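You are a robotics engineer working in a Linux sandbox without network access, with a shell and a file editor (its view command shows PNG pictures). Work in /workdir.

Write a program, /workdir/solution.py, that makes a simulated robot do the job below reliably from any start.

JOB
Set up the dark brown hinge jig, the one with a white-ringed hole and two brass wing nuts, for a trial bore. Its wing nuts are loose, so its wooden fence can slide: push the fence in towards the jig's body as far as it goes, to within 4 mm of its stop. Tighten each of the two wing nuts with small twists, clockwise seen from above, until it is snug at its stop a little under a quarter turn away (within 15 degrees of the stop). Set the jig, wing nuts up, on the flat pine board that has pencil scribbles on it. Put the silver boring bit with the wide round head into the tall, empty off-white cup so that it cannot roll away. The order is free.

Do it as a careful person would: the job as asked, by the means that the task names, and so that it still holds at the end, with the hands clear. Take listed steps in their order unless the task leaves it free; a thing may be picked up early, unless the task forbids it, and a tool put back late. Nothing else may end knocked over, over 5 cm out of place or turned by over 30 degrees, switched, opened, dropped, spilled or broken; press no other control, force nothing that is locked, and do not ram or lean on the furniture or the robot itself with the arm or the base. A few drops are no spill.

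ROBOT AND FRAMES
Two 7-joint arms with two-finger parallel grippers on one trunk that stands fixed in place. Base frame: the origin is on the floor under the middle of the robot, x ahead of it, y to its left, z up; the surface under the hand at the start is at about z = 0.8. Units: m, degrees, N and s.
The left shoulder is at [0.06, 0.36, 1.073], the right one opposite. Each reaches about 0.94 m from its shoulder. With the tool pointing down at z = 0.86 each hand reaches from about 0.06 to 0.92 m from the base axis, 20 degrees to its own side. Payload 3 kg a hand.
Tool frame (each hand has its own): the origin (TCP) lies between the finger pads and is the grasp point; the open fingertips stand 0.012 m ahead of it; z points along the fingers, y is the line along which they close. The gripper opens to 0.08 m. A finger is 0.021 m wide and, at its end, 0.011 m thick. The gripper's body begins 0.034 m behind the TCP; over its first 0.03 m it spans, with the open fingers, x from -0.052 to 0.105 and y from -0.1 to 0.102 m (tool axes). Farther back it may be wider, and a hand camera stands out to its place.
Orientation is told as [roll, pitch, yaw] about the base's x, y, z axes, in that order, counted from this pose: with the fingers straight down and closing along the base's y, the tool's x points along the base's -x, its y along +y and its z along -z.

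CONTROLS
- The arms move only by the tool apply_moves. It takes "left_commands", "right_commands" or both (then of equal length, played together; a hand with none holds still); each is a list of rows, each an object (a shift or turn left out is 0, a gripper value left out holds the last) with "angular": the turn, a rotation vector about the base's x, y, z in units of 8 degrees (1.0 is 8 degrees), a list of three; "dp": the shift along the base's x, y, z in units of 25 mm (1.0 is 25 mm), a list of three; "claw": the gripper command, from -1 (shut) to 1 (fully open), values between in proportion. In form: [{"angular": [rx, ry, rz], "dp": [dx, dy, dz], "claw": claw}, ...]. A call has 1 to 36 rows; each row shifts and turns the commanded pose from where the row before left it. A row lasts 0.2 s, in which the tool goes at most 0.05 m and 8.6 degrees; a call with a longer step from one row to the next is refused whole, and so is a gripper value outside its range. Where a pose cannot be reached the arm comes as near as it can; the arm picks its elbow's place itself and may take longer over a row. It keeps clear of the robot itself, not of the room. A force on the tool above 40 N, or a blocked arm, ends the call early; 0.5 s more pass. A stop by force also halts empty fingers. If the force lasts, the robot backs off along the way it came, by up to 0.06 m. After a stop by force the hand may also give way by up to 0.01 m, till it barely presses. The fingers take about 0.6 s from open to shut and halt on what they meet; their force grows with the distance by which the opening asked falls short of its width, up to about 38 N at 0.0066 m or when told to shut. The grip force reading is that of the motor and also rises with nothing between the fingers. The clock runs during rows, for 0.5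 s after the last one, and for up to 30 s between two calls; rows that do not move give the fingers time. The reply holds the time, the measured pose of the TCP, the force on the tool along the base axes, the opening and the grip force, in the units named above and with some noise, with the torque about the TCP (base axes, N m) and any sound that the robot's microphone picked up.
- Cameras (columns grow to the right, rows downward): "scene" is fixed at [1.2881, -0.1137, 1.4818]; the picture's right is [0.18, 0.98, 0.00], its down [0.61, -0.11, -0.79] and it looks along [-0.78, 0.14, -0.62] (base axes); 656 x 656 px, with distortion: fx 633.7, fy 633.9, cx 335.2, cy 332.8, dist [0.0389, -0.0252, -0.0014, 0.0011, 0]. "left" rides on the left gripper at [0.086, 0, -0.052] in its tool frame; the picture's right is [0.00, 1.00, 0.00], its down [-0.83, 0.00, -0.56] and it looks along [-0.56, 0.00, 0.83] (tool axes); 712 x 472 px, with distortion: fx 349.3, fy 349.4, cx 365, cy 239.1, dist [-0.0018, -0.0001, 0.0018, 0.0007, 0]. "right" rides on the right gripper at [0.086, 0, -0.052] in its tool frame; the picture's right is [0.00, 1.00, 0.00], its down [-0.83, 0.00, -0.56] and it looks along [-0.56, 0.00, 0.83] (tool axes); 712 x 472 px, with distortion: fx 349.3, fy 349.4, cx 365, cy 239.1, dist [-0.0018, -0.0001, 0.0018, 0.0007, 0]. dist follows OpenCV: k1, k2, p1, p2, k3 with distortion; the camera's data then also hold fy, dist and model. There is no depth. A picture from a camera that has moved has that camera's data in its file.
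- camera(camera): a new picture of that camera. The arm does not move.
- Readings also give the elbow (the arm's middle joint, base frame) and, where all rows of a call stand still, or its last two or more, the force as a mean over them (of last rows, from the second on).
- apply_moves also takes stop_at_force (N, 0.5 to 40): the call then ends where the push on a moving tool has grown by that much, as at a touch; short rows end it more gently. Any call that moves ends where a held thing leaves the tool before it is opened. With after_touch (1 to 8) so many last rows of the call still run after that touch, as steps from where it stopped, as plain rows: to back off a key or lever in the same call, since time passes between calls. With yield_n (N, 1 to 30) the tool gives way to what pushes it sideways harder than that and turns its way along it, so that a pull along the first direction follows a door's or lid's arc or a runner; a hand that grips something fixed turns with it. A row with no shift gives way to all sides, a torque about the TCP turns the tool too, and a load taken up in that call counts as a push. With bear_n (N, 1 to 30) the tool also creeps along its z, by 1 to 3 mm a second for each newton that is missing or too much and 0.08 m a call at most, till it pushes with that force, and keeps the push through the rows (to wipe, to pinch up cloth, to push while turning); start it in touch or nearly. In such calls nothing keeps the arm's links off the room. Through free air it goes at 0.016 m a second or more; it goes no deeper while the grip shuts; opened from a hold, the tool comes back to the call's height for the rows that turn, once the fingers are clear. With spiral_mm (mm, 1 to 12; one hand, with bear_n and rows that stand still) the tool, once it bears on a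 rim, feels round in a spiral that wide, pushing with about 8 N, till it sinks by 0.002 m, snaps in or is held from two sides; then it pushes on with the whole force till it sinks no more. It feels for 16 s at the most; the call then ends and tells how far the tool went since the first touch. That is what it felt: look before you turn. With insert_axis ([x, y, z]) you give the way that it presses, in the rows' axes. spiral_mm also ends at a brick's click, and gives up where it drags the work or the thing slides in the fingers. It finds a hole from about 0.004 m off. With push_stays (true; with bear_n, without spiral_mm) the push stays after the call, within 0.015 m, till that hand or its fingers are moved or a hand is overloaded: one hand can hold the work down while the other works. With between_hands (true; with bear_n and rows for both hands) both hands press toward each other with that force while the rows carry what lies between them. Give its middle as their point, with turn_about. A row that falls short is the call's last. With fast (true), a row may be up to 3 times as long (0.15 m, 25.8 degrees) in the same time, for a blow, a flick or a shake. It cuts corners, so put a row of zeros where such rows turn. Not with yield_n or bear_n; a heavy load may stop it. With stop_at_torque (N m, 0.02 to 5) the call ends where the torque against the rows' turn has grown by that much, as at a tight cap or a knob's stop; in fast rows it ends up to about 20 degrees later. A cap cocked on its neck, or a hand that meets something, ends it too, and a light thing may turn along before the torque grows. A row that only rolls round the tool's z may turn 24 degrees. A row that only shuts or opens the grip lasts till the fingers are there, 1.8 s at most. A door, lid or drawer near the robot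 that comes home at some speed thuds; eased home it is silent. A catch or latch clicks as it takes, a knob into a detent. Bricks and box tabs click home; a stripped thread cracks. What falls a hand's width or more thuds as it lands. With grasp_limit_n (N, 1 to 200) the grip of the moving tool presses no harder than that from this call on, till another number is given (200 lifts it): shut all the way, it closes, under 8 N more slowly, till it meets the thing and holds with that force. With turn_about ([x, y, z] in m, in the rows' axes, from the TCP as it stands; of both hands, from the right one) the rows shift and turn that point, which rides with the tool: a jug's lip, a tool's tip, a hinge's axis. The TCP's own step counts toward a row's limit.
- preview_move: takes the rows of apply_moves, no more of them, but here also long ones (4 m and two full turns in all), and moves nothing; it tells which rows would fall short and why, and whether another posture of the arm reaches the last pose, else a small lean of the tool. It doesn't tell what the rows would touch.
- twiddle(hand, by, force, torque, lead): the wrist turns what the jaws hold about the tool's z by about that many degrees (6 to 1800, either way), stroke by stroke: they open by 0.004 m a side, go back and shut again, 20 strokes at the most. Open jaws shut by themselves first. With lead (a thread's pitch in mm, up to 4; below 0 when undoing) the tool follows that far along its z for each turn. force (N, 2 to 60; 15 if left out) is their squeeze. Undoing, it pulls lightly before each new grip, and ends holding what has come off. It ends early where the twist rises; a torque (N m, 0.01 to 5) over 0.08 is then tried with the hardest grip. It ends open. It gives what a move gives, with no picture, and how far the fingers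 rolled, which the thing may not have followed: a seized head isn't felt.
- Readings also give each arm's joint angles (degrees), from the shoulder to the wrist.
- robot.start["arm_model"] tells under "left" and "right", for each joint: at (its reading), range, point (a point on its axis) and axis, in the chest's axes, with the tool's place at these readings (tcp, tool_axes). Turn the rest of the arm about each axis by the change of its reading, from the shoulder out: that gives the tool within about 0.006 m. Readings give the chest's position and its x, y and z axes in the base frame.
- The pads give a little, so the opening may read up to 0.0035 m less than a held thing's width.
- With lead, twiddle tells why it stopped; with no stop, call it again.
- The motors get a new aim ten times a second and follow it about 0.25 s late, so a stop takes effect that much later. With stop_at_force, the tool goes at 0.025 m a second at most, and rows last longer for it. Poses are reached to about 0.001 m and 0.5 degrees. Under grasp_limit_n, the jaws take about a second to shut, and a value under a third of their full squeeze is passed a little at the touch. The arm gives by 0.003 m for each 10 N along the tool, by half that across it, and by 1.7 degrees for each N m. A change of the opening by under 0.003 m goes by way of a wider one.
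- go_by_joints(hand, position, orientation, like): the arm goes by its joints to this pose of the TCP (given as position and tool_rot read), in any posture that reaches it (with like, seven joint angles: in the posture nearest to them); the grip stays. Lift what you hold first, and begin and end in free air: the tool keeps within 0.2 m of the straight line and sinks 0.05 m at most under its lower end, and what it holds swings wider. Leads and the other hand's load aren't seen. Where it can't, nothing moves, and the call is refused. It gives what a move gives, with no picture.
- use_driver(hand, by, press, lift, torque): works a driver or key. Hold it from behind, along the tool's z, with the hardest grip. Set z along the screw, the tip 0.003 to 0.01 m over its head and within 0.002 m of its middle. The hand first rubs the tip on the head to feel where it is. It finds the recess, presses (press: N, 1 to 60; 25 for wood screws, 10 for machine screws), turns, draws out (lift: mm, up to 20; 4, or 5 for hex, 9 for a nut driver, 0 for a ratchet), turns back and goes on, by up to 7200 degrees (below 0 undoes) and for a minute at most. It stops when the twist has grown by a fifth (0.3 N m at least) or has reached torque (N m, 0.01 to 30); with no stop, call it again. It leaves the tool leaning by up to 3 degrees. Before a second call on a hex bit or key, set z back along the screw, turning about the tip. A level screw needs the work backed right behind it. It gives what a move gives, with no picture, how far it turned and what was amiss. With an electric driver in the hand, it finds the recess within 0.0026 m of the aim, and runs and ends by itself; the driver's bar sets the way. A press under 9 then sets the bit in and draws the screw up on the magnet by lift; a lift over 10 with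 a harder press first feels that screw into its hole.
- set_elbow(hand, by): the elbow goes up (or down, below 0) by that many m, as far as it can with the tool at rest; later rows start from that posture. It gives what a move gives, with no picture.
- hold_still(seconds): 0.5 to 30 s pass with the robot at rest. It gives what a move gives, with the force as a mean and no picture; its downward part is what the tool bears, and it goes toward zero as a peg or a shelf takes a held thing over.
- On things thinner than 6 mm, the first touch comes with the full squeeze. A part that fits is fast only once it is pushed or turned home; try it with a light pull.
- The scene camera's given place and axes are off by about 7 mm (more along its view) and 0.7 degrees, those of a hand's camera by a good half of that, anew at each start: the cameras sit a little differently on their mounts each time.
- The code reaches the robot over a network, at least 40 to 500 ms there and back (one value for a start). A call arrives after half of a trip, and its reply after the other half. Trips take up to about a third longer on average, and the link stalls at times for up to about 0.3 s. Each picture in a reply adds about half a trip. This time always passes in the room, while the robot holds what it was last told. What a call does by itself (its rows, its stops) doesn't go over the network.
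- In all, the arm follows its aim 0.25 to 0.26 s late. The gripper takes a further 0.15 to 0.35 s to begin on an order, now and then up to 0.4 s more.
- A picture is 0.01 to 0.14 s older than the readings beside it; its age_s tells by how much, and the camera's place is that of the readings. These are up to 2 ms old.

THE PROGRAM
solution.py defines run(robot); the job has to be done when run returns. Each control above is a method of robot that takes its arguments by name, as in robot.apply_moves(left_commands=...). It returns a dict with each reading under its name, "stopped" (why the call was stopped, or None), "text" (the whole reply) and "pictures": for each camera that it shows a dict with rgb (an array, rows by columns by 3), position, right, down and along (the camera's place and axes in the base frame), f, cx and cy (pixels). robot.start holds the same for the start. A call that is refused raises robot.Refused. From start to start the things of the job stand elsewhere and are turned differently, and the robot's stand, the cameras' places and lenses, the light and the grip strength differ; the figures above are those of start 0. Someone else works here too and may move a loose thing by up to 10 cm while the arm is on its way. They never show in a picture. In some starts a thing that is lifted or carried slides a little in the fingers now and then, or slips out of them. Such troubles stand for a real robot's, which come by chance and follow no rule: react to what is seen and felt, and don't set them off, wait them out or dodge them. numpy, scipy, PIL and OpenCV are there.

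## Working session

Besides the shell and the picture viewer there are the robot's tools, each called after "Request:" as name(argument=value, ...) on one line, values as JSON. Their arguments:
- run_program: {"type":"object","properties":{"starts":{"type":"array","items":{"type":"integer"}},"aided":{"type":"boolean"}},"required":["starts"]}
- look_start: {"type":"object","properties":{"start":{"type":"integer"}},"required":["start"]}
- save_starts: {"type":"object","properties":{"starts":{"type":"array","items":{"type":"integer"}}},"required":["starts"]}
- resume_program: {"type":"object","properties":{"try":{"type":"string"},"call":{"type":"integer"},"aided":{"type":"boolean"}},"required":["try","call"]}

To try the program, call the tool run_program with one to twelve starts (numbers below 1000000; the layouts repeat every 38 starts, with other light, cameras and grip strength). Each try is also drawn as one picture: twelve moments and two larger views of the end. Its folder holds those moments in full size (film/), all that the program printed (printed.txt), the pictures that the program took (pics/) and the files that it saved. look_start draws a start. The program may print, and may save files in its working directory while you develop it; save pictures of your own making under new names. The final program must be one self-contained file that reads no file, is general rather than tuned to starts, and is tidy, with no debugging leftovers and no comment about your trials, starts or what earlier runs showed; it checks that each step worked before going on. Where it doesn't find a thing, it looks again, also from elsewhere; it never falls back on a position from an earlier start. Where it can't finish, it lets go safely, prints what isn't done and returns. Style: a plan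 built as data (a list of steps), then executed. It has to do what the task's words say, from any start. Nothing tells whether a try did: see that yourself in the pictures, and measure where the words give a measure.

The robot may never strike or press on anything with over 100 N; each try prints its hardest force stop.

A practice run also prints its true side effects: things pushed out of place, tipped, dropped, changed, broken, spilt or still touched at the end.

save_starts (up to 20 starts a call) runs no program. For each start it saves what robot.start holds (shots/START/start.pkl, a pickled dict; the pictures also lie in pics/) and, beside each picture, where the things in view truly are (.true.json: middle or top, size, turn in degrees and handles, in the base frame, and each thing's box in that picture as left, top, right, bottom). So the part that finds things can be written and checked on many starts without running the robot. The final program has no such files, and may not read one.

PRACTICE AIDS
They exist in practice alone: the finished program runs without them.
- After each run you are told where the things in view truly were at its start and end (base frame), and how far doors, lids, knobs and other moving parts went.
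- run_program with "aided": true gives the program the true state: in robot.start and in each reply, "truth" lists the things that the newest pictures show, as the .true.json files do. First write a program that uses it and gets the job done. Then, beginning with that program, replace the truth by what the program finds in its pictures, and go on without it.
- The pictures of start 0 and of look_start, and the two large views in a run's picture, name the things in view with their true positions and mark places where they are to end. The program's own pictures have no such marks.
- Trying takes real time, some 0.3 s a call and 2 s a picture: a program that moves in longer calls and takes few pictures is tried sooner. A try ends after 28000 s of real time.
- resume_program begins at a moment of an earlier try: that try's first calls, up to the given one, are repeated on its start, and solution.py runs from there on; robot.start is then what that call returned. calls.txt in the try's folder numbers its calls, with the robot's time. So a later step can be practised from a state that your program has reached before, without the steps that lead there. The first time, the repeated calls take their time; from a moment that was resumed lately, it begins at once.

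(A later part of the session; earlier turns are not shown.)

```bash
cd /workdir && cat src/g_actions.py
```

```text
# ---------------------------------------------------------------------------------------------------- carrying

def dip(load):
    """By how many degrees a held bit's shank points the way of the fingers."""
    return np.degrees(np.arcsin(load.axes[2, 0]))


def hangs(load):
    return dip(load) < -60


def carry(arm, relief, place, rot, floor):
    """Lifts what the hand holds and takes it to above a pose, by the way that lets it stay lowest over the floor given."""
    start, change = angles_of(arm.rot), wrap(angles_of(rot) - angles_of(arm.rot))
    detours, long_way = mesh(np.linspace(-0.2, 0.2, 9), (0, 1)).T
    changes = change - np.outer(long_way, (360 * np.sign(change[0]), 0, 0))
    across = np.cross(UP, place - arm.place) / (apart(place, arm.place) + 0.02)
    shape = np.vstack([arm.load.points, gripper_shape(arm.opening)])
    path = [(at_height(arm.place + share * (place - arm.place) + np.outer(detours, across) * np.sin(np.pi * share), 0.0),
             tool(*(start + share * changes).T)) for share in np.linspace(0, 1, 25)]
    needs = np.maximum([relief.needs(carried(shape, *pose)) + 0.015 for pose in path], floor)
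    levels = np.array([needs[max(k - 3, 0):k + 4].max(0) for k in range(0, 25, 3)])
    levels[0] = np.maximum(levels[0], arm.place[2])
    path = [(at_height(places, level), rots) for (places, rots), level in zip(path[::3], levels)]
    costs = arm.effort(*path, from_here=True)[1] + 20 * levels.mean(0) + 2 * np.abs(detours)
    costs += 0.002 * np.abs(changes[:, 0])
    if np.isfinite(costs.min()):
        k = costs.argmin()
        arm.creep(path[0][0][k], arm.rot, 14)
        arm.move(*[(places[k], rots[k]) for places, rots in path[1:]])
    else:
        arm.feel(at_height(arm.place, TRAVEL), arm.rot, 14)
        arm.jump(at_height(place, TRAVEL + 0.08), rot)
        arm.move((at_height(place, needs[-1].max()), rot))


def set_aside(bench, arm, next_arm=None):
    """Sets what the hand holds down on bare table; a bit so that the next arm can take it well."""
    load, relief = arm.load, bench.relief()
    x, y, yaw = mesh(np.arange(0.36, 0.7, 0.04), np.arange(-0.56, 0.57, 0.04), range(0, 360, 60)).T
    lies = load.thing is BIT and not hangs(load)
    rots = tool(yaw, np.sign(load.axes[0, 0]) * (dip(load) - BIT.rests[0].pitch) if lies else 0)
    places = np.c_[x, y, TABLE - (rots[:, 2] @ load.points.T).min(1)]
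    costs = 100 * relief.uneven(places, 0.09) + relief.clash(carried(gripper_shape(0.04), places, rots))
    costs += 5 * apart(places, arm.place)
    best = np.argsort(costs)[:300]
    places, rots, costs = places[best], rots[best], costs[best]
    joints, effort = arm.effort((places, rots))
    costs += effort + 0.1 * np.abs(joints[:, 6] - arm.joints[6])
    if next_arm:
        shanks = rots @ load.axes[:, 0]
        costs += 2 * next_arm.effort((places, tool(np.degrees(np.arctan2(shanks[:, 1], shanks[:, 0])))))[1]
    k = bench.cheapest(costs, "a bare spot")
    carry(arm, relief, places[k], rots[k], places[k][2] + 0.02)
    put_down(bench, arm)


def put_down(bench, arm):
    """Lowers what the hand holds until it touches, and lets go."""
    load = arm.load
    arm.feel(at_height(arm.place, TABLE + 0.008), arm.rot, 4)
    bench.disturb(load.thing, arm.place + arm.rot @ load.offset)
    arm.let_go()


def free_hands(bench):
    """After a setback: leaves both hands empty and clear of the bench."""
    for arm in sorted(bench.arms, key=Arm.holds):
        if arm.holds() and not bench.other(arm).holds():
            try:
                set_aside(bench, arm)
            except Trouble:
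                if arm.holds():
                    put_down(bench, arm)
        if arm.load:
            bench.disturb(arm.load.thing, at_height(arm.place, bench.hunches[arm.load.thing.name][2]))
        if arm.load or arm.place[2] < TRAVEL - 0.01:
            arm.let_go()


# ----------------------------------------------------------------------------------------------------- the bit

SHANK_NECK, SHANK_END = 0.0155, 0.0615  # where the giving and the taking hand hold the bit
SHANK_WIDTH = (0.006, 0.0115)


def bit_grips(pose):
    """Ways to take the bit: the hand's places and angles."""
    if standing(pose):
        angles = mesh(range(0, 360, 30), [0], [0])
        return np.tile(placed((SHANK_END, 0, 0), pose), (len(angles), 1)), angles
    angles = mesh((pose[3], pose[3] + 180), (0, -15, 8, 25), (0, -12, 12))
    neck, rots = placed((SHANK_NECK, 0, 0), pose), tool(*angles.T)
    lowest = carried(gripper_shape(0.032)[:16], neck, rots)[..., 2].min(1)
    return neck - rots[:, :, 2] * np.maximum(neck[2] - 0.0112 - lowest, 0)[:, None], angles


def ways_into_cup(arm, cup):
    """For each yaw of the hand: its rotation, the joints above the cup, and the cost."""
    rots = tool(np.arange(0, 360, 30))
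    return rots, *arm.effort((at_height(cup, 1.03), rots), (at_height(cup, 0.87), rots))


def pick_up_bit(bench):
    """Takes a lying bit by the neck, with the shank's end free for the other hand, or a standing one by that end.

    Where no such grip can be had, the bit is first laid down elsewhere.
    """
    for _ in range(3):
        cup, pose = bench.find(CUP).pose, bench.find(BIT).pose
        relief = bench.relief(placed(outline(BIT), pose))
        places, angles = bit_grips(pose)
        rots = tool(*angles.T)
        handy = standing(pose) | (angles[:, 0] == pose[3]) & (angles[:, 1] < 10)
        costs = relief.clash(carried(gripper_shape(0.032), places, rots)) + 0.04 * np.abs(angles[:, 1:]).sum(1)
        efforts = [arm.effort((at_height(places, places[:, 2] + 0.14), rots), (places, rots)) for arm in bench.arms]
        at_cup = np.array([ways_into_cup(arm, cup)[2].min() for arm in bench.arms])
        direct = np.where(handy, at_cup[::1 if standing(pose) else -1, None], np.inf)
        detour = 3 + at_cup.min()
        a, k = bench.cheapest(costs + [effort for _, effort in efforts] + np.minimum(direct, detour), BIT.name)
        arm = bench.arms[a]
        bench.other(arm).park()
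        arm.open(0.032)
        arm.jump(places[k] + 0.14 * UP, rots[k], efforts[a][0][k])
        arm.move((places[k] + 0.09 * UP, rots[k]))
        bench.confirm(arm, BIT)
        bench.disturb(BIT)
        arm.creep(places[k] + 0.035 * UP, rots[k])
        arm.creep(places[k], rots[k])
        arm.shut(*SHANK_WIDTH, "the bit's shank")
        arm.take(BIT, pose[:3], frame(pose), outline(BIT))
        bench.disturb(BIT, pose[:3])
        if direct[a, k] < detour:
            return
        set_aside(bench, arm, bench.arms[at_cup.argmin() if standing(pose) else at_cup.argmax()])
    raise Trouble("the bit does not come to lie where it can be taken well")


def hand_over_bit(bench):
    """Holds the shank up at a slant for the other hand to take along its length, so that the bit hangs head down."""
    giver = bench.holder()
    taker, load = bench.other(giver), giver.load
    if hangs(load):
        return
    slant, relief = 48, bench.relief(carried(load.points, giver.place, giver.rot))
    giving = tool(90 * taker.side, 2 - slant - dip(load))
    taking = tool(0, 0, taker.side * (slant - 90))
    shank = -taking[:, 2]
    spots = mesh(np.arange(0.36, 0.57, 0.04), np.arange(-0.24, 0.25, 0.04), [0.94])
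    costs = giver.effort((spots, giving))[1] + taker.effort((spots + 0.17 * shank, taking), (spots + 0.05 * shank, taking))[1]
    costs += 2 * relief.uneven(spots, 0.06)
    costs += 20 * np.maximum(relief.needs(carried(gripper_shape(0.01), spots, giving)), 0) + apart(spots, giver.place)
    spot = spots[bench.cheapest(costs, "a place to hand the bit over")]
    taker.open(0.034)
    carry(giver, relief, spot, giving, spot[2])
    neck = giver.place + giver.rot @ (load.offset + SHANK_NECK * load.axes[:, 0])
    end = neck + (SHANK_END - SHANK_NECK) * shank
    taker.jump(end + 0.12 * shank, taking)
    taker.move((end + 0.035 * shank, taking))
    giver.call(giver.robot.hold_still, seconds=0.5)
    taker.creep(end, taking, 4)
    taker.shut(*SHANK_WIDTH, "the bit's shank")
    taker.take(BIT, taker.place - SHANK_END * shank, taker.rot @ turn(0, 90), outline(BIT))
    giver.open(0.045)
    giver.move((giver.place - 0.08 * giver.rot[:, 2], giver.rot))
    taker.move((taker.place + 0.07 * shank, taking))
    giver.park()


def lower_bit_into_cup(bench):
    arm = bench.holder()
    for _ in range(3):
        cup = bench.find(CUP).pose
        rots, joints, costs = ways_into_cup(arm, cup)
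        k = bench.cheapest(costs, CUP.name)
        arm.jump(at_height(cup, 1.03), rots[k], joints[k])
        cup = bench.glance(arm, CUP)
        if cup is not None:
            break
    else:
        raise Trouble("the cup is not where it was seen")
    arm.move((at_height(cup, CUP_RIM + 0.105), rots[k]))
    arm.feel(at_height(cup, 0.863), rots[k], 3)
    if not arm.stopped or arm.place[2] > CUP_RIM + 0.025:
        bench.disturb(CUP)
        raise Trouble("the bit did not come down on the cup's bottom")
    bench.disturb(CUP)
    bench.disturb(BIT, at_height(cup, TABLE + 0.02))
    arm.let_go()


def bit_is_in_cup(bench):
    """Whether the bit was last at the cup, and the cup now shows something inside."""
    cup = bench.find(CUP)
    return BIT.name in bench.hunches and apart(bench.hunches[BIT.name], cup.pose) < 0.13 and clutter_in_cup(*cup) > 0.2


# ----------------------------------------------------------------------------------------------------- the jig

PINCH = np.array([0.0, -0.042, 0.019])  # the hand's place in the jig's frame while it holds the fence in
PINCH_WIDTH = (0.05, 0.057)


def pinch_opening(gap):
    return min(0.08, 0.0625 + gap)


def pinch_path(pose, gap, flip):
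    """The hand's poses while one finger rolls into the hole and the other comes down outside the fence."""
    path = []
    for lean, y, z in ((-8, -0.004, 0.034), (-8, -0.004, 0.016), (-8, -0.016, 0.016), (0, -0.016, 0.007)):
        axes = frame(pose) @ turn(0, 0, lean)
        path.append((placed((0, y, z), pose) - axes @ (0, pinch_opening(gap) / 2, -FINGERTIP), axes @ tool(flip)))
    return path


def seats(arm, relief, board, flip):
    """Ways to set the jig on the board with the hand turned by flip on it: the hand's places and rotations, and their costs."""
    ways = mesh((0, 180), np.linspace(-0.06, 0.06, 9), (0.005, -0.007, 0.017))
    axes = turn(board[3] + ways[:, 0])
    origins = at_height(board, BOARD_TOP) + (axes @ np.c_[ways[:, 1:], np.zeros(len(ways))][..., None])[..., 0]
    places, rots = origins + axes @ PINCH, axes @ tool(flip)
    costs = relief.clash(carried(jig_footprint(0, 0.011), origins, axes))
    costs += relief.clash(carried(gripper_shape(0.064)[16:], places, rots))
    costs += 12 * np.abs(ways[:, 1]) + 50 * np.abs(ways[:, 2] - 0.005)
    joints, effort = arm.effort((places, rots))
    return places, rots, joints, costs + effort


def pinch_options(bench, relief, shifts):
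    """For each arm, flip and shift of the jig: the joints above it, and the cost of taking it to the board from there."""
    sight, board = bench.find(JIG), bench.find(BOARD).pose
    gap, joints, costs = fence_gap(*sight), [], []
    overhang = relief.hits(placed(jig_footprint(gap, 0.012), sight.pose) + shifts[:, None])
    for arm, flip in itertools.product(bench.arms, (0, 180)):
        (above, leaning), _, _, (down, level) = pinch_path(sight.pose, gap, flip)
        first, effort = arm.effort((above + shifts + 0.13 * UP, leaning), (down + shifts, leaning), (down + shifts, level))
        clash = relief.clash(carried(gripper_shape(pinch_opening(gap)), down + shifts, level))
        joints.append(first)
        costs.append(effort + clash + 0.5 * overhang + seats(arm, relief, board, flip)[3].min())
    return np.reshape(joints, (2, 2, -1, 7)), np.reshape(costs, (2, 2, -1))


def jig_relief(bench):
    bench.find(BOARD)
    sight = bench.find(JIG)
    return bench.relief(placed(jig_bulk(fence_gap(*sight)), sight.pose))


def slide_jig_clear(bench):
    """Slides the jig over the table until it can be pinched: within reach, and out from beside or under other things."""
    ways = mesh(range(0, 360, 15), (0.025, 0.05, 0.075, 0.1, 0.13, 0.16, 0.2))
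    shifts = np.vstack([np.zeros(3), turn(ways[:, 0])[:, :, 0] * ways[:, 1:]])
    for _ in range(4):
        relief, sight = jig_relief(bench), bench.find(JIG)
        if sight.pose[2] > TABLE + 0.004:
            return
        footprint = placed(jig_footprint(fence_gap(*sight), 0.006), sight.pose)
        hits = np.array([relief.hits(footprint + share * shifts[:, None]) for share in np.linspace(0, 1, 13)])
        lengths = np.linalg.norm(shifts, axis=1)
        costs = np.maximum(np.diff(hits, axis=0), 0).sum(0) + np.where(lengths > 0, 0.8 + 4 * lengths, 0)
        far = np.min([apart(sight.pose[:3] + shifts, arm.chain.shoulder) for arm in bench.arms], 0)
        costs += np.minimum(pinch_options(bench, relief, shifts)[1].min((0, 1)), 30 * far)
        shift = shifts[bench.cheapest(costs, JIG.name)]
        if not shift.any():
            return
        drag_jig(bench, relief, shift)


def drag_jig(bench, relief, shift):
    """Presses the shut fingers on the jig and draws it along."""
    pose, fence = bench.find(JIG).pose, -0.059 - fence_gap(*bench.find(JIG))
    spots = np.array([(0, -0.028, 0.024), (0, 0.031, 0.024), (-0.045, 0.022, 0.024), (0.045, 0.022, 0.024)]
                     + [(x, fence, 0.026) for x in (-0.055, 0, 0.055)])
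    ways = mesh(range(len(spots)), range(0, 360, 20), (0, 15, 28, 40))
    spots, rots = spots[ways[:, 0].astype(int)], tool(ways[:, 1], ways[:, 2])
    tips = rots @ (0, 0, FINGERTIP) - rots[:, :, 0] * 0.0095 * (ways[:, 2:] > 0)
    places = placed(spots, pose) - tips
    costs = 0.015 * ways[:, 2] + 5 * apart(spots, np.array([0, -0.02]))
    for wing in WINGS:
        costs += 300 * np.maximum(0.038 - apart(places - 0.008 * rots[:, :, 2], placed(wing.pivot, pose)), 0)
    for share in np.linspace(0, 1, 5):
        costs += 0.4 * relief.clash(carried(gripper_shape(0), places + share * shift, rots))
    efforts = [arm.effort((at_height(places, TRAVEL), rots), (places - 0.008 * UP, rots), (places + shift, rots))
               for arm in bench.arms]
    a, k = bench.cheapest([costs + effort for _, effort in efforts], JIG.name)
    arm, rot = bench.arms[a], rots[k]
    bench.other(arm).park()
    arm.open(0)
    arm.jump(at_height(places[k], TRAVEL), rot, efforts[a][0][k])
    place = placed(spots[k], bench.confirm(arm, JIG)) - tips[k]
    bench.disturb(JIG)
    arm.move((at_height(place, 0.92), rot))
    arm.feel(place - 0.008 * UP, rot, 4)
    if not arm.stopped or arm.place[2] > place[2] + 0.006:
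        raise Trouble("the fingers did not come down on the jig")
    push = 12 * rot[:, 2] @ (0.45 * shift / np.linalg.norm(shift) - UP)
    arm.play([{}] * 4, bear_n=6)
    arm.glide((arm.place + shift, rot), pace=0.008, bear_n=float(push))
    bench.disturb(JIG, pose[:3] + (arm.place - place) * LEVEL)
    arm.rise()


def push_fence_in(bench):
    """Pinches the fence against the body, one finger in the hole; the same grip then carries the jig."""
    relief, sight = jig_relief(bench), bench.find(JIG)
    gap = fence_gap(*sight)
    if gap > 0.004 and min(wing_slack(wing, *sight) for wing in WINGS) < 30:
        raise Trouble("a wing nut already locks the fence")
    joints, costs = pinch_options(bench, relief, np.zeros((1, 3)))
    a, f, _ = k = bench.cheapest(costs, JIG.name)
    arm, flip = bench.arms[a], 180 * f
    above, leaning = pinch_path(sight.pose, gap, flip)[0]
    bench.other(arm).park()
    arm.open(pinch_opening(gap))
    arm.jump(above + 0.13 * UP, leaning, joints[k])
    arm.move((above + 0.08 * UP, leaning))
    pose = bench.confirm(arm, JIG)
    above, inside, hooked, down = pinch_path(pose, gap, flip)
    bench.disturb(JIG)
    arm.creep(*above)
    arm.creep(*inside)
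    arm.glide(hooked, pace=0.005)
    arm.creep(*down, 8)
    arm.shut(*PINCH_WIDTH, "the fence at its stop")
    axes = arm.rot @ tool(flip).T
    arm.take(JIG, arm.place - axes @ PINCH, axes, jig_bulk(0))


def set_jig_on_board(bench):
    arm = bench.holder()
    load = arm.load
    relief = bench.relief(placed(jig_bulk(0.02), bench.hunches[JIG.name]))
    for _ in range(3):
        places, rots, joints, costs = seats(arm, relief, bench.find(BOARD).pose, 180 * (load.axes[1, 1] < 0))
        k = bench.cheapest(costs + 0.1 * np.abs(joints[:, 6] - arm.joints[6]), BOARD.name)
        carry(arm, relief, places[k], rots[k], places[k][2] + 0.025)
        if not bench.board_moved(arm):
            break
    arm.feel(places[k] - 0.01 * UP, rots[k], 6)
    if not arm.stopped or arm.place[2] > places[k][2] + 0.016:
        bench.disturb(BOARD)
        raise Trouble("the jig did not come down on the board")
    axes = arm.rot @ load.axes
    bench.disturb(JIG, at_height(arm.place + arm.rot @ load.offset, BOARD_TOP), np.degrees(np.arctan2(axes[1, 0], axes[0, 0])))
    arm.let_go(0.01)


def fence_is_in(bench):
    return fence_gap(*bench.find(JIG)) <= 0.003


def jig_is_on_board(bench):
    pose, board = bench.find(JIG).pose, bench.find(BOARD).pose
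    along, across, _ = np.abs((pose[:3] - board[:3]) @ frame(board))
    return abs(pose[2] - BOARD_TOP) < 0.004 and np.abs(pose[4:]).max() < 3 and along < 0.075 and across < 0.025


def tighten(wing, bench):
    """Small twists with a fresh grip for each; the last one presses down, so that the nut turns and not the jig."""
    if not fence_is_in(bench):
        raise Trouble("the fence has to be in before the wing nuts are tightened")
    relief, sight = jig_relief(bench), bench.find(JIG)
    slack, grip = wing_slack(wing, *sight), wing.pivot + 0.0465 * UP
    place, blades = placed(grip, sight.pose), wing.stop + slack + np.array([0, 180])
    path = [(place, tool(sight.pose[3] + blades - twist)) for twist in np.linspace(0, slack + 8, 5)]
    costs = sum(relief.clash(carried(gripper_shape(0.02), *pose)) for pose in path)
    efforts = [arm.effort((place + 0.12 * UP, path[0][1]), *path) for arm in bench.arms]
    a, k = bench.cheapest([costs + effort for _, effort in efforts], "the wing nut")
    arm = bench.arms[a]
    bench.other(arm).park()
    arm.open(0.024)
    arm.jump(place + 0.12 * UP, path[0][1][k], efforts[a][0][k])
    pose = bench.confirm(arm, JIG)
    place, yaw = placed(grip, pose), pose[3] + blades[k]
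    bench.disturb(JIG)
    arm.move((place + 0.05 * UP, tool(yaw)))
    arm.creep(place, tool(yaw))
    while slack > 36:
        twist = min(25, slack - 25)
        arm.shut(0.002, 0.007, "the wing nut's blade")
        slack, yaw = slack - twist, yaw - twist
        arm.glide((place, tool(yaw)), swing=5)
        arm.open(0.016)
    arm.shut(0.002, 0.007, "the wing nut's blade")
    arm.play([{}] * 3 + [{"angular": [0, 0, -(slack + 2) / 8 / 8]}] * 8, bear_n=20)
    arm.let_go(0.012)


def is_snug(wing, bench):
    return wing_slack(wing, *bench.find(JIG)) <= 8
```

```bash
cd /workdir && cat src/d_things.py
```

```text
# ------------------------------------------------------------------------------------------------------ things

def line(a, b, weight=1.0, facing=UP):
    """Short pieces of an edge given in millimetres: each has a place, a direction, a side it is seen from and a weight.

    A negative weight marks a spot that has to be free of edges.
    """
    a, b = np.array(a, float), np.array(b, float)
    length = np.linalg.norm(b - a)
    count = int(length / 3) + 1
    return [np.r_[(a + (b - a) * (k + 0.5) / count) / 1000, (b - a) / length, facing, weight] for k in range(count)]


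def sides(corners):
    return zip(corners, corners[1:] + corners[:1])


def loop(corners, z, weight=1.0):
    return [piece for a, b in sides(corners) for piece in line((*a, z), (*b, z), weight)]


def block(corners, top):
    feet = [piece for a, b in sides(corners) for piece in line((*a, 0), (*b, 0), 0.5, (b[1] - a[1], a[0] - b[0], 0))]
    return loop(corners, top) + feet


def rectangle(x0, x1, y0, y1):
    return [(x0, y0), (x1, y0), (x1, y1), (x0, y1)]


def circle(radius, y=0.0):
    return [(radius * np.cos(a), y + radius * np.sin(a)) for a in np.radians(range(0, 360, 10))]


# A thing rests with its origin at z and with a pitch; its plainest edges then lie at the given level.
Rest = namedtuple("Rest", "z pitch level yaws gleams", defaults=[False])
# The mean tones at these points of a thing have to lie between low and high.
Patch = namedtuple("Patch", "points low high")
# least is the agreement from which a thing counts as seen; tilt is how far to search when it may lie askew.
Thing = namedtuple("Thing", "name edges rests patches least tilt")

JIG = Thing(
    "the hinge jig",
    np.array(block([(-70, -39), (70, -39), (70, 25), (56, 39), (-56, 39), (-70, 25)], 24)
             + loop(circle(17.5, 3), 24, 1.5) + loop(circle(24, 3), 24, 2) + loop(rectangle(31, 61, 15, 27), 24, 2)),
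    [Rest(z, 0, z + 0.024, range(0, 360, 4)) for z in (TABLE, BOARD_TOP)],
    [Patch(sheet(-0.06, -0.03, 0.0, 0.025, 0.024), (-3, 0.04, -1), (0.3, 2, 1))], 0.33, (0.005, 5, 5))
BOARD = Thing(
    "the scribbled board", np.array(block(rectangle(-140, 140, -44.5, 44.5), 19)),
    [Rest(TABLE, 0, BOARD_TOP, range(0, 180, 2))],
    [Patch(sheet(-0.13, 0.13, -0.03, 0.03, 0.019), (-0.4, -0.1, -0.1), (3, 1, 1))], 0.35, None)
CUP = Thing(
    "the tall cup", np.array(loop(circle(40.5), 91) + loop(circle(37.5), 91)),
    [Rest(TABLE, 0, CUP_RIM, [0])],
    [Patch(np.c_[circle(39), [91] * 36] / 1000, (-0.3, -0.2, -0.2), (3, 0.2, 0.3))], 0.33, None)
# The bit's origin is where its head meets its shank, and its x runs up the shank.
BIT = Thing(
    "the boring bit",
    np.array([piece for y in (-5, -2.5, 0, 2.5, 5) for piece in line((2, y, 0), (70, y, 0), max(abs(y) / 5, 0.5))]
             + [piece for x in (-14, 0) for a, b in sides(circle(17.5))
                for piece in line((x, *a), (x, *b), 1.5, (1.25 * (x + 7), *a))]
             + line((72, -4, 0), (72, 4, 0), 6)
             + [piece for y in (-5, 0, 5) for x in (-46, 76) for piece in line((x, y, 0), (x + 22, y, 0), -1.2)]
             + [piece for y in (-22, 22) for piece in line((15, y, 0), (80, y, 0), -0.5)]),
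    [Rest(z + 0.016, 9, z + 0.013, range(0, 360, 6), True) for z in (TABLE, BOARD_TOP)]
    + [Rest(z + 0.014, -90, z + 0.014, [0]) for z in (TABLE, BOARD_TOP)],
    [Patch(sheet(0.0, 0.07, y, y, 0.0), (-0.9, -0.12, -0.15), (3, 0.12, 0.15)) for y in (-0.018, 0.0, 0.018)],
    0.19, (0.005, 6, 0))

FENCE = np.array(block(rectangle(-74, 74, -69, -49), 26))
BLADE = np.array(loop(rectangle(-17, 17, -2.3, 2.3), 43))
# A wing nut's pivot and the direction of its blade at the stop, in the jig's frame.
Wing = namedtuple("Wing", "pivot stop")
WINGS = [Wing((-0.05, -0.019, 0.0), 20), Wing((0.05, -0.019, 0.0), -20)]


def outline(thing):
    return thing.edges[thing.edges[:, 9] > 0, :3]


def standing(pose):
    """Whether a bit in this pose stands on its head."""
    return pose[4] < -45


def jig_footprint(gap, z):
    return sheet(-0.074, 0.074, -0.069 - gap, 0.039, z)


def jig_bulk(gap):
    blades = [sheet(x - 0.012, x + 0.012, y - 0.012, y + 0.012, 0.043) for (x, y, _), _ in WINGS]
    return np.vstack([jig_footprint(gap, 0.0), jig_footprint(gap, 0.026)] + blades)


def agreement(edges, poses, pictures):
    """For each pose, how well the pictures show these edges there: 0 by chance, near 1 at best."""
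    rots = turn(*poses[:, 3:].T).transpose(0, 2, 1)
    places, along, facing = (np.float32(edges[:, k:k + 3] @ rots) for k in (0, 3, 6))
    places += poses[:, None, :3]
    total = full = 0
    for picture in pictures:
        pixels = picture.project(places)
        way = picture.project(places + 0.002 * along) - pixels
        u, v = np.moveaxis(way / (np.linalg.norm(way, axis=2, keepdims=True) + 1e-6), 2, 0)
        cosine, sine, strength = np.moveaxis(sample(picture.edges, pixels), 2, 0)
        weights = edges[:, 9] * sample(picture.clear, pixels) * (((picture.place - places) * facing).sum(2) > 0)
        total = total + (weights * np.where(weights > 0, cosine * (u * u - v * v) + sine * 2 * u * v, strength)).sum(1)
        full = full + np.maximum(weights, 0).sum(1)
    return total / (full + 0.3 * np.maximum(edges[:, 9], 0).sum())


def refine(thing, pose, pictures, rounds=14, tilt=(0, 0, 0)):
    """The pose near the given one that agrees best with the pictures, and its agreement."""
    dice, edges = np.random.default_rng(0), thing.edges
    spread = np.array([0.005, 0.005, tilt[0], 0.25 / np.abs(edges[:, 0]).max(), tilt[1], tilt[2]])
    for _ in range(rounds):
        poses = np.vstack([pose, pose + spread * dice.standard_normal((60, 6))])
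        best = poses[np.argsort(-agreement(edges, poses, pictures))[:8]]
        spread = 0.55 * spread + 0.45 * np.sqrt(((best - pose) ** 2).mean(0))
        pose = best.mean(0)
    return pose, agreement(edges, pose[None], pictures)[0]


def tones_at(places, pictures):
    """The mean tones that the pictures show at each row of places."""
    places, total, count = np.float32(places), 0, 1e-6
    for picture in pictures:
        pixels = picture.project(places)
        clear = sample(picture.clear, pixels)[..., None]
        total, count = total + (clear * sample(picture.tones, pixels)).sum(-2), count + clear.sum(-2)
    return total / count


def coloured_like(thing, pose, pictures):
    tones = [tones_at(placed(patch.points, pose), pictures) for patch in thing.patches]
    return all((patch.low <= tone).all() and (tone <= patch.high).all() for patch, tone in zip(thing.patches, tones))


def from_above(pictures, grid, level, measure):
    """The mean over the pictures of a measure taken on their tones, were everything at that level."""
    total, count = 0, 0.5
    for picture in pictures:
        layers = picture.flat(picture.softened(grid), grid, level)
        clear = cv2.erode(layers[..., 3], disc(2)) > 0.99
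        total, count = total + measure(layers[..., :3], clear), count + clear[..., None]
    return np.float32(total / count)


def outline_fits(thing, rest, pictures, grid):
    """For each yaw, a map of how well the thing's plainest edges fit with its origin in each cell."""
    size = [fft.next_fast_len(n + int(0.15 / grid.cell)) for n in grid.shape]
    spectrum = fft.rfft2(from_above(pictures, grid, rest.level, lambda *view: edge_field(*view, (0, 1))), size, (0, 1))
    edges = thing.edges[np.abs(rest.z + thing.edges[:, :3] @ turn(0, rest.pitch)[2] - rest.level) < 0.012]
    for yaw in rest.yaws:
        cells = np.rint(edges[:, :3] @ turn(yaw, rest.pitch).T / grid.cell).astype(int)
        u, v, _ = turn(yaw, rest.pitch) @ edges[:, 3:6].T
        wanted, stencil = edges[:, 9] > 0, np.zeros(size + [3], np.float32)
        np.add.at(stencil, (-cells[:, 0], -cells[:, 1]), np.c_[(u * u - v * v) * wanted, 2 * u * v * wanted, ~wanted] * edges[:, 9:])
        yield yaw, fft.irfft2((spectrum * fft.rfft2(stencil, axes=(0, 1))).sum(2), size)[:grid.shape[0], :grid.shape[1]]


def gleam_fits(thing, rest, pictures, grid):
    """Like outline_fits, from the gleam along a shank: brighter than both its sides, and no longer than a shank."""
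    light = from_above(pictures, grid, rest.level, lambda tones, clear: tones[..., :1] * clear[..., None])[..., 0]
    busy = blur(np.abs(light - blur(light, 0.008 / grid.cell)), 0.006 / grid.cell)

    def shifted(image, yaw, x, y):
        row, col, _ = turn(yaw) @ (x, y, 0) / grid.cell
        return cv2.warpAffine(image, np.array([[1, 0, -col], [0, 1, -row]]), grid.shape[::-1])

    for yaw in rest.yaws:
        stroke = sum(shifted(light, yaw, x, 0) for x in np.linspace(-0.012, 0.012, 7)) / 7
        gleam = stroke - np.maximum(shifted(stroke, yaw, 0, 0.0055), shifted(stroke, yaw, 0, -0.0055))
        along = [shifted(gleam, yaw, x, 0) for x in (0.022, 0.055, -0.036, 0.09)]
        around = sum(shifted(busy, yaw, x, y) for x, y in ((0.05, 0.026), (0.05, -0.026), (0.098, 0), (-0.04, 0))) / 4
        yield yaw, (np.minimum(*along[:2]) - np.maximum(np.maximum(*along[2:]), 0)) / (0.02 + around)


def sightings(thing, rest, pictures, grid):
    """Rough poses of the thing in one way of resting, the likeliest first."""
    best, best_yaw = np.full(grid.shape, -np.inf), np.zeros(grid.shape)
    for yaw, fit in (gleam_fits if rest.gleams else outline_fits)(thing, rest, pictures, grid):
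        best_yaw[fit > best] = yaw
        best = np.maximum(best, fit)
    peaks = np.argwhere(best == cv2.dilate(best, disc(5)))
    peaks = peaks[np.argsort(-best[tuple(peaks.T)])[:80]]
    return [np.r_[grid.places(peak, rest.z), best_yaw[tuple(peak)], rest.pitch, 0] for peak in peaks]


def candidates(thing, pictures, grid):
    """Poses at which the pictures may show the thing, with their agreements, the best first."""
    found = []
    for rest in thing.rests:
        rough = (pose for pose in sightings(thing, rest, pictures, grid) if coloured_like(thing, pose, pictures))
        for pose in itertools.islice(rough, 10 if rest.gleams else 3):
            views = [picture for picture in pictures if picture.shows(placed(outline(thing), pose)).any()]
            found.append(refine(thing, pose, views, 8))
    return sorted(found, key=lambda one: -one[1])


def recognise(thing, pictures, near):
    """The thing's pose if the pictures show it about that place, else None."""
    for rough, _ in candidates(thing, pictures, Grid(near, 0.2, 0.2, 0.002))[:2]:
        # Either rim of the bit's head can pass for the other, so the bit is also tried a head's thickness off.
        offsets = (-0.014, 0, 0.014) if thing is BIT and not standing(rough) else [0]
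        starts = [np.r_[at_height(placed((offset, 0, 0), rough), rough[2]), rough[3:]] for offset in offsets]
        pose, score = max((refine(thing, start, pictures) for start in starts), key=lambda fit: fit[1])
        if thing.tilt:
            tilted, better = refine(thing, pose, pictures, 20, thing.tilt)
            if better > score + 0.07:
                pose, score = tilted, better
        if score > thing.least and (thing is not BOARD or scribbled(pose, pictures)):
            return pose
    return None


def scribbled(pose, pictures):
    """Whether the board's face shows more strokes across its grain than along it."""
    strokes = np.array([piece for x in range(-110, 110) for piece in line((x, -12, 19), (x, 12, 19))])
    return agreement(strokes, pose[None], pictures)[0] > -0.02


def fence_gap(pose, pictures):
    """How far the fence stands out from its stop."""
    gaps = np.arange(0.0, 0.022, 0.0005)
    poses = np.array([np.r_[placed((0, -gap, 0), pose), pose[3:]] for gap in gaps])
    return gaps[agreement(FENCE, poses, pictures).argmax()]


def wing_slack(wing, pose, pictures):
    """How many degrees a wing nut is short of its stop, from its blade's edges and yellow brass."""
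    slacks = np.arange(-20.0, 100.0)
    poses = np.array([np.r_[placed(wing.pivot, pose), pose[3] + wing.stop + slack, 0, 0] for slack in slacks])
    blade = mesh(np.outer((-1, 1), (0.01, 0.012, 0.014, 0.016)).ravel(), [0], (0.037, 0.04, 0.0425))
    _, red, yellow = tones_at([placed(blade, one) for one in poses], pictures).T
    return slacks[(agreement(BLADE, poses, pictures) + 2 * (yellow - red)).argmax()]


def clutter_in_cup(pose, pictures):
    """The strength of the edges on as much of the cup's bottom as is in view; an empty cup is smooth there."""
    bottom, strengths = placed(sheet(-0.016, 0.016, -0.016, 0.016, 0.005, 0.001), pose), []
    for picture in pictures:
        at_rim = bottom + (picture.place - bottom) * (CUP_RIM - TABLE) / (picture.place[2] - TABLE)
        strengths += list(sample(picture.edges, picture.project(bottom))[apart(at_rim, pose) < 0.031, 2])
    return sum(strengths) / (len(strengths) + 50)
```

```bash
cd /workdir && ls runs | tail -30; grep -n "" runs/021_start92/full.txt | sed -n 1,110p | cut -c1-200; cat dev/brief.sh dev/trouble.sh
```

```text
009_start74
010_start7
011_start7
012_start1
013_start1
014_start1
015_start1
016_start1
017_start1
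017_start4
018_start1
019_start100
019_start39
019_start44
019_start50
019_start69
019_start73
020_start69
021_start76
021_start78
021_start83
021_start87
021_start89
021_start91
021_start92
021_start94
021_start95
021_start96
021_start98
021_start99
1:2    #1 go_by r 0  [0.3595, -0.5802, 1.1499] [0.1, -0.2, 0.2] F [-0.3, 0.0, 0.1] o 0.08 
2:4    #2 go_by l 0  [0.3938, 0.0796, 1.1158] [0.2, 25.9, -0.1] F [0.3, -0.3, -0.3] o 0.0799 
3:8    #5 go_by l 0  [0.6315, 0.0676, 1.136] [0.0, 8.0, -25.1] F [-0.3, -0.4, -0.7] o 0.0799 
4:12    #8 go_by l 0  [0.6612, 0.3811, 1.1408] [0.0, 5.0, -0.2] F [-0.7, -0.2, 1.3] o 0.0799 
5:16    #11 go_by l 0  [0.4022, 0.3443, 1.1102] [0.4, 31.9, -19.7] F [0.0, -0.6, 0.0] o 0.0799 
6:20    #14 go_by l 0  [0.514, 0.6358, 1.116] [-0.2, 25.1, 14.7] F [0.5, 0.1, 0.6] o 0.0799 
7:24    #17 go_by l 0  [0.3686, 0.6199, 1.1122] [-0.1, 29.8, 0.2] F [-0.8, -0.6, 0.5] o 0.0799 
8:29    #20 go_by r 0  [0.394, -0.0792, 1.1153] [0.1, 25.8, 0.1] F [0.8, -0.1, -0.6] o 0.08 
9:33    #23 go_by r 0  [0.6309, -0.067, 1.1363] [0.3, 8.2, 25.0] F [0.2, 0.6, 0.0] o 0.08 
10:36    #26 go_by r 0  [0.6614, -0.3806, 1.1406] [-0.1, 5.1, -0.1] F [-0.4, -0.5, 1.3] o 0.08 
11:41    #29 go_by r 0  [0.4024, -0.3439, 1.1104] [-0.1, 31.7, 20.1] F [-0.6, -0.2, -0.2] o 0.08 
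12:44    #32 go_by r 0  [0.5139, -0.6347, 1.1161] [0.0, 25.2, -15.1] F [0.2, 0.3, 0.0] o 0.08 
13:48    #35 go_by r 0  [0.3686, -0.6197, 1.112] [0.1, 29.9, 0.2] F [1.0, 0.5, -0.9] o 0.08 
14:55    #38 go_by l 0  [0.3459, 0.3311, 1.0867] [0.1, 26.1, -30.0] F [0.8, 0.2, -0.7] o 0.0799 
15:59    #41 go_by l 0  [0.3513, 0.3919, 1.0844] [-18.0, 9.9, -60.1] F [0.2, -0.3, -0.6] o 0.0799 
16:65    #44 go_by l 0  [0.3512, 0.3249, 1.0848] [17.9, 9.9, 60.1] F [0.6, -0.3, -0.4] o 0.0799 
17:66  see the tall cup 0.67 [0.299, 0.358, 0.8, -8.225, 0.0, 0.0] clutter 0.129 err [ 0.9  0.4 -0. ] 0.0
18:66 ACTION pick_up_bit
19:82    #47 go_by l 0  [0.3603, 0.5803, 1.1499] [0.0, -0.1, 0.0] F [-0.5, 0.6, 0.5] o 0.0799 
20:85    #48 go_by r 0  [0.3532, -0.1817, 1.0099] [-0.2, 25.8, 59.9] F [0.2, 0.8, -0.1] o 0.08 
21:89    #51 go_by r 0  [0.3878, -0.2326, 1.0071] [17.9, 10.0, 90.1] F [0.5, 0.5, 0.1] o 0.08 
22:95    #54 go_by r 0  [0.3541, -0.1737, 1.0074] [-17.9, 9.9, -29.8] F [0.4, 0.0, -0.2] o 0.08 
23:96  see the boring bit 0.33 [0.317, -0.219, 0.816, 313.061, 9.0, 0.0] err [-0.3  1.9 -0. ] 0.1
24:96  choose the boring bit [0, 1] of (2, 24) 0.84 first 1.45
25:113    #57 go_by r 0  [0.3596, -0.5808, 1.15] [0.1, 0.1, 0.1] F [-0.3, -0.5, -0.4] o 0.08 
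26:114    #58 apply l 1  [0.3601, 0.5801, 1.1497] [0.0, 0.0, 0.0] F [0.5, -0.8, -0.8] o 0.0319 
27:118    #59 go_by l 0  [0.3282, -0.2294, 0.9599] [-12.1, 0.0, -46.9] F [0.7, 1.0, 0.0] o 0.0319 
28:119    #60 apply l 3  [0.3291, -0.2295, 0.9089] [-12.2, 0.0, -46.9] F [0.3, -0.4, 0.1] o 0.0319 
29:120  glance the boring bit 0.21 moved 2.5 err [ 1.  -0.3 -0. ] 0.3
30:124    #63 apply l 11 {'stop_at_force': 6} [0.3271, -0.2295, 0.8547] [-11.7, 0.0, -46.9] F [-0.3, -1.0, 0.1] o 0.0319 
31:126    #64 apply l 8 {'stop_at_force': 6} [0.3288, -0.2293, 0.8191] [-12.1, 0.1, -46.9] F [0.9, -0.1, 0.4] o 0.0319 
32:128    #65 apply l 1  [0.3287, -0.2292, 0.8191] [-12.1, 0.1, -46.9] F [-0.5, 0.5, -0.5] o 0.0089 
33:128 ACTION hand_over_bit
34:128  choose a place to hand the bit over [40] of (78,) 0.67 first 2.51
35:130    #66 apply r 1  [0.3603, -0.5801, 1.1503] [0.1, 0.1, 0.0] F [-0.1, -0.5, -0.1] o 0.0343 
36:136   truth hinge cup bit [0.337, -0.239, 0.818] -47.0 -> [0.338, -0.24, 0.938] -48.0 8
37:136    #67 apply l 25 {'stop_at_force': 14} [0.3292, -0.2299, 0.9388] [-12.1, 0.0, -46.9] F [1.0, 0.0, -0.2] o 0.0089 
38:140   truth hinge cup bit [0.338, -0.24, 0.938] -48.0 -> [0.48, -0.209, 0.952] -91.0 55
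39:140    #68 apply l 16  [0.4806, -0.2006, 0.9412] [0.4, -54.6, -90.3] F [-0.6, -0.5, -0.9] o 0.0089 
40:142    #69 go_by r 0  [0.48, -0.3158, 1.0615] [42.0, -0.1, -0.1] F [-0.8, 0.1, -0.3] o 0.0343 
41:143    #70 apply r 5  [0.4793, -0.26, 0.9969] [42.1, 0.0, 0.0] F [-0.3, 0.2, 0.3] o 0.0343 
42:147    #72 apply r 7 {'stop_at_force': 4} [0.4807, -0.2359, 0.9725] [42.0, 0.0, 0.0] F [0.3, -0.4, 0.4] o 0.0343 
43:148    #73 apply r 1  [0.4808, -0.2359, 0.9724] [42.3, 0.0, 0.0] F [0.0, -1.1, 0.5] o 0.0093 
44:150    #74 apply l 1  [0.4803, -0.2004, 0.9408] [0.3, -54.8, -90.2] F [0.1, 0.4, -0.3] o 0.0447 
45:152    #75 apply l 4  [0.4806, -0.1342, 0.9856] [0.3, -54.8, -90.2] F [-0.1, 0.1, 0.0] o 0.0447 
46:153   truth hinge cup bit [0.48, -0.208, 0.951] -93.0 -> [0.479, -0.256, 1.003] -92.0 58
47:153    #76 apply r 4  [0.4805, -0.2829, 1.0241] [41.6, 0.3, 0.0] F [-0.7, -0.6, -0.6] o 0.0093 
48:157    #77 go_by l 0  [0.3603, 0.5793, 1.1501] [0.0, 0.0, 0.0] F [0.0, 0.0, 0.8] o 0.0447 
49:157 ACTION lower_bit_into_cup
50:157  choose the tall cup [6] of (12,) 0.19 first 8.30
51:161   truth hinge cup bit [0.479, -0.256, 1.002] -92.0 -> [0.3, 0.353, 0.996] -81.0 100
52:161    #78 go_by r 0  [0.2992, 0.3587, 1.0299] [0.0, 0.0, 180.0] F [0.4, 0.5, -1.8] o 0.0093 
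53:162  glance the tall cup 0.48 moved 0.2 err [ 0.7  0.3 -0. ] 0.0
54:164   truth hinge cup bit [0.3, 0.353, 0.996] -81.0 -> [0.299, 0.352, 0.961] -81.0 100
55:164    #81 apply r 2  [0.298, 0.358, 0.9954] [-0.1, -0.1, 179.9] F [0.1, -0.4, -0.6] o 0.0093 
56:169   truth hinge cup bit [0.299, 0.352, 0.961] -81.0 -> [0.299, 0.352, 0.911] -81.0 100
57:169    #82 apply r 27 {'stop_at_force': 3} [0.2984, 0.3581, 0.9448] [0.0, -0.1, 179.9] F [0.3, 0.0, -0.5] o 0.0093 
58:169 TROUBLE the bit did not come down on the cup's bottom
59:169  choose a bare spot [4] of (300,) 1.08 first 1.24
60:172   truth hinge cup bit [0.299, 0.352, 0.911] -81.0 -> [0.299, 0.352, 0.956] -81.0 100
61:172    #83 apply r 10 {'stop_at_force': 14} [0.2982, 0.3578, 0.9904] [0.0, -0.1, 179.9] F [0.1, 0.7, -1.5] o 0.0093 
62:177   truth hinge cup bit [0.299, 0.352, 0.956] -81.0 -> [0.356, 0.197, 0.861] -142.0 100
63:177    #84 apply r 20  [0.3598, 0.2007, 0.8951] [0.0, 0.2, 120.4] F [-0.3, 0.2, -1.9] o 0.0093 
64:188   truth hinge cup bit [0.356, 0.197, 0.861] -142.0 -> [0.355, 0.197, 0.84] -143.0 100
65:188    #85 apply r 18 {'stop_at_force': 4} [0.3595, 0.2007, 0.8746] [-0.1, 0.2, 120.4] F [0.4, -0.1, 0.6] o 0.0093 stopped in row 6 (right hand): the force on the tool changed by as muc
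66:189    #86 apply r 1  [0.3595, 0.2007, 0.8745] [-0.1, 0.2, 120.4] F [-0.1, 0.6, 0.1] o 0.0155 
67:192    #87 apply r 7  [0.3604, 0.2008, 0.9239] [-0.1, 0.2, 120.4] F [-0.7, 0.1, 0.3] o 0.0155 
68:194    #88 apply r 3  [0.36, 0.2005, 0.9711] [-0.1, 0.2, 120.5] F [0.0, -1.0, -0.3] o 0.0155 
69:198    #89 go_by r 0  [0.3589, -0.58, 1.1495] [0.1, 0.2, 0.1] F [-0.1, 0.5, 0.6] o 0.0155 
70:201    #90 go_by l 0  [0.3534, 0.3585, 1.0866] [0.0, 26.0, 0.0] F [0.0, -0.6, -0.1] o 0.0447 
71:208    #93 go_by l 0  [0.351, 0.3926, 1.0848] [-18.2, 10.0, -60.2] F [0.3, -0.4, 0.2] o 0.0447 
72:214    #96 go_by l 0  [0.3509, 0.3255, 1.0845] [17.9, 10.1, 60.0] F [0.5, -0.4, -0.5] o 0.0447 
73:217  see the tall cup 0.68 [0.299, 0.358, 0.8, -16.928, 0.0, 0.0] clutter 0.135 err [ 0.9  0.4 -0. ] 0.0
74:217 ACTION pick_up_bit
75:221    #99 go_by l 0  [0.4167, 0.2191, 1.0064] [0.2, 25.9, 29.9] F [1.2, 0.3, -0.3] o 0.0447 
76:226    #102 go_by l 0  [0.3648, 0.1304, 1.005] [18.0, 9.8, -0.2] F [0.0, 0.8, 0.4] o 0.0447 
77:233    #105 go_by l 0  [0.4303, 0.1946, 1.0048] [-18.1, 10.0, -90.0] F [-0.4, -1.0, 0.5] o 0.0447 
78:234  see the boring bit 0.31 [0.36, 0.2, 0.814, 14.329, -90.0, 0.0] err [-16.4 -13.7   4. ] 156.3
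79:234  choose the boring bit [1, 3] of (2, 12) 0.29 first 3.60
80:266    #108 go_by l 0  [0.3598, 0.5802, 1.15] [0.0, -0.1, -0.1] F [0.3, -1.3, 0.6] o 0.0447 
81:269    #109 apply r 1  [0.3601, -0.5802, 1.1503] [0.1, 0.3, 0.1] F [0.1, -0.6, -0.5] o 0.0324 
82:273    #110 go_by r 0  [0.3606, 0.2006, 1.015] [0.0, 0.0, 90.2] F [-0.2, 0.5, -0.6] o 0.0324 
83:274    #111 apply r 3  [0.3605, 0.2002, 0.9651] [0.1, 0.0, 89.7] F [0.9, -0.3, 0.3] o 0.0324 
84:276  glance the boring bit 0.07 moved 1.1 err [-17.4 -13.2   4. ] 161.3
85:276 TROUBLE the boring bit is no longer where it was seen
86:276 ACTION pick_up_bit
87:282    #114 go_by r 0  [0.3593, -0.5802, 1.1496] [0.1, -0.1, -0.2] F [-0.1, -0.3, 0.4] o 0.0324 
88:287    #115 go_by l 0  [0.3601, 0.1457, 1.0226] [0.3, 26.1, -90.1] F [0.7, -0.1, 0.1] o 0.0447 
89:292    #118 go_by l 0  [0.4147, 0.1728, 1.0202] [-17.9, 9.9, -119.9] F [-0.3, -0.2, 0.4] o 0.0447 
90:299    #121 go_by l 0  [0.3881, 0.1457, 1.0206] [17.9, 10.0, 30.2] F [-0.5, 0.0, 0.6] o 0.0447 
91:302  see the boring bit 0.43 [0.361, 0.2, 0.812, -6.74, -93.977, 0.0] err [-16.1 -13.7   2.4] 135.3
92:302  choose the boring bit [1, 4] of (2, 12) 0.30 first 3.61
93:331    #124 go_by l 0  [0.3597, 0.5804, 1.1499] [0.0, 0.0, 0.2] F [0.2, 0.0, -0.6] o 0.0447 
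94:336    #125 go_by r 0  [0.3558, 0.2013, 1.0133] [0.1, 0.0, 120.2] F [-0.9, 0.9, -0.3] o 0.0324 
95:337    #126 apply r 3  [0.357, 0.2003, 0.964] [0.1, 0.0, 120.1] F [0.3, 0.0, 0.8] o 0.0324 
96:339  glance the boring bit 0.27 moved 1.4 err [-17.4 -13.3   2.4] 130.6
97:344    #129 apply r 12 {'stop_at_force': 6} [0.3557, 0.1997, 0.9094] [0.0, -0.1, 119.6] F [-0.4, -0.2, -1.1] o 0.0324 
98:346    #130 apply r 8 {'stop_at_force': 6} [0.3562, 0.2002, 0.8727] [-0.4, -0.1, 120.1] F [0.4, -0.4, -0.4] o 0.0324 
99:348    #131 apply r 1  [0.3564, 0.2003, 0.8732] [-0.4, -0.1, 120.1] F [0.3, 0.1, 0.4] o 0.0095 
100:348 ACTION hand_over_bit
101:348 ACTION lower_bit_into_cup
102:348  choose the tall cup [5] of (12,) 0.70 first 8.21
103:351   truth hinge cup bit [0.353, 0.195, 0.841] -142.0 -> [0.353, 0.196, 0.997] -142.0 100
104:351    #132 apply r 8  [0.3567, 0.2016, 1.0297] [-0.4, 0.0, 120.1] F [0.2, -0.4, -1.1] o 0.0095 
105:354   truth hinge cup bit [0.353, 0.196, 0.997] -142.0 -> [0.298, 0.352, 0.997] -112.0 100
106:354    #133 go_by r 0  [0.2987, 0.3584, 1.0292] [0.0, -0.1, 149.8] F [0.1, 0.6, -1.1] o 0.0095 
107:356  glance the tall cup 0.48 moved 0.8 err [ 0.2  0.  -0. ] 0.0
108:358   truth hinge cup bit [0.298, 0.352, 0.997] -112.0 -> [0.298, 0.352, 0.962] -112.0 100
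109:358    #136 apply r 2  [0.2989, 0.3584, 0.9949] [-0.1, -0.1, 150.2] F [0.2, -0.1, -1.8] o 0.0095 
110:364   truth hinge cup bit [0.298, 0.352, 0.962] -112.0 -> [0.298, 0.352, 0.913] -113.0 99
#!/bin/sh
# brief log: no calls, no truth of carried things
grep -v "^[0-9]*    #" $1/full.txt | grep -v "  truth " | sed 's/, 0.0, 0.0\]/]/; s/the //; s/  */ /g' | cut -c1-${2:-150}
#!/bin/sh
# run, lines before, lines after, max count
grep -m ${4:-9} -B$2 -A$3 TROUBLE $1/full.txt | sed 's/  */ /g; s/stop_at_force/saf/; s/the //g; s/, /,/g; s/hinge //' | cut -c1-150
```

```bash
cd /workdir && sed -n 78,84p runs/021_start92/calls.txt | cut -c1-250; cat > solution.py <<'EOF'
import numpy as np
def run(robot):
    s=robot.start
    print({k:v for k,v in s.items() if k not in('pictures','text','truth','arm_model')})
    rows=[{"dp":[0,0,-0.2]}]*24
    print(robot.preview_move(right_commands=rows)['text'][:900])
    for pos,yaw in (((0.27,0.72,1.15),60),((0.36,0.72,1.15),0),((0.5,0.72,1.15),0)):
        try:
            r=robot.go_by_joints(hand='left',position=list(pos),orientation=[0,0,yaw])
            print('left at',r['left_position'],r['left_elbow'],r['left_joint angles'])
        except robot.Refused as e: print('refused',e)
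        print(robot.preview_move(right_commands=rows)['text'][:600])
    r=robot.apply_moves(right_commands=rows,stop_at_force=3)
    print({k:v for k,v in r.items() if k not in('pictures','truth')})
EOF
```

```text
78 160.7 s go_by_joints
79 161.9 s hold_still
80 162.1 s camera
81 163.7 s apply_moves
82 168.8 s apply_moves
83 172.4 s apply_moves
84 177.2 s apply_moves
```

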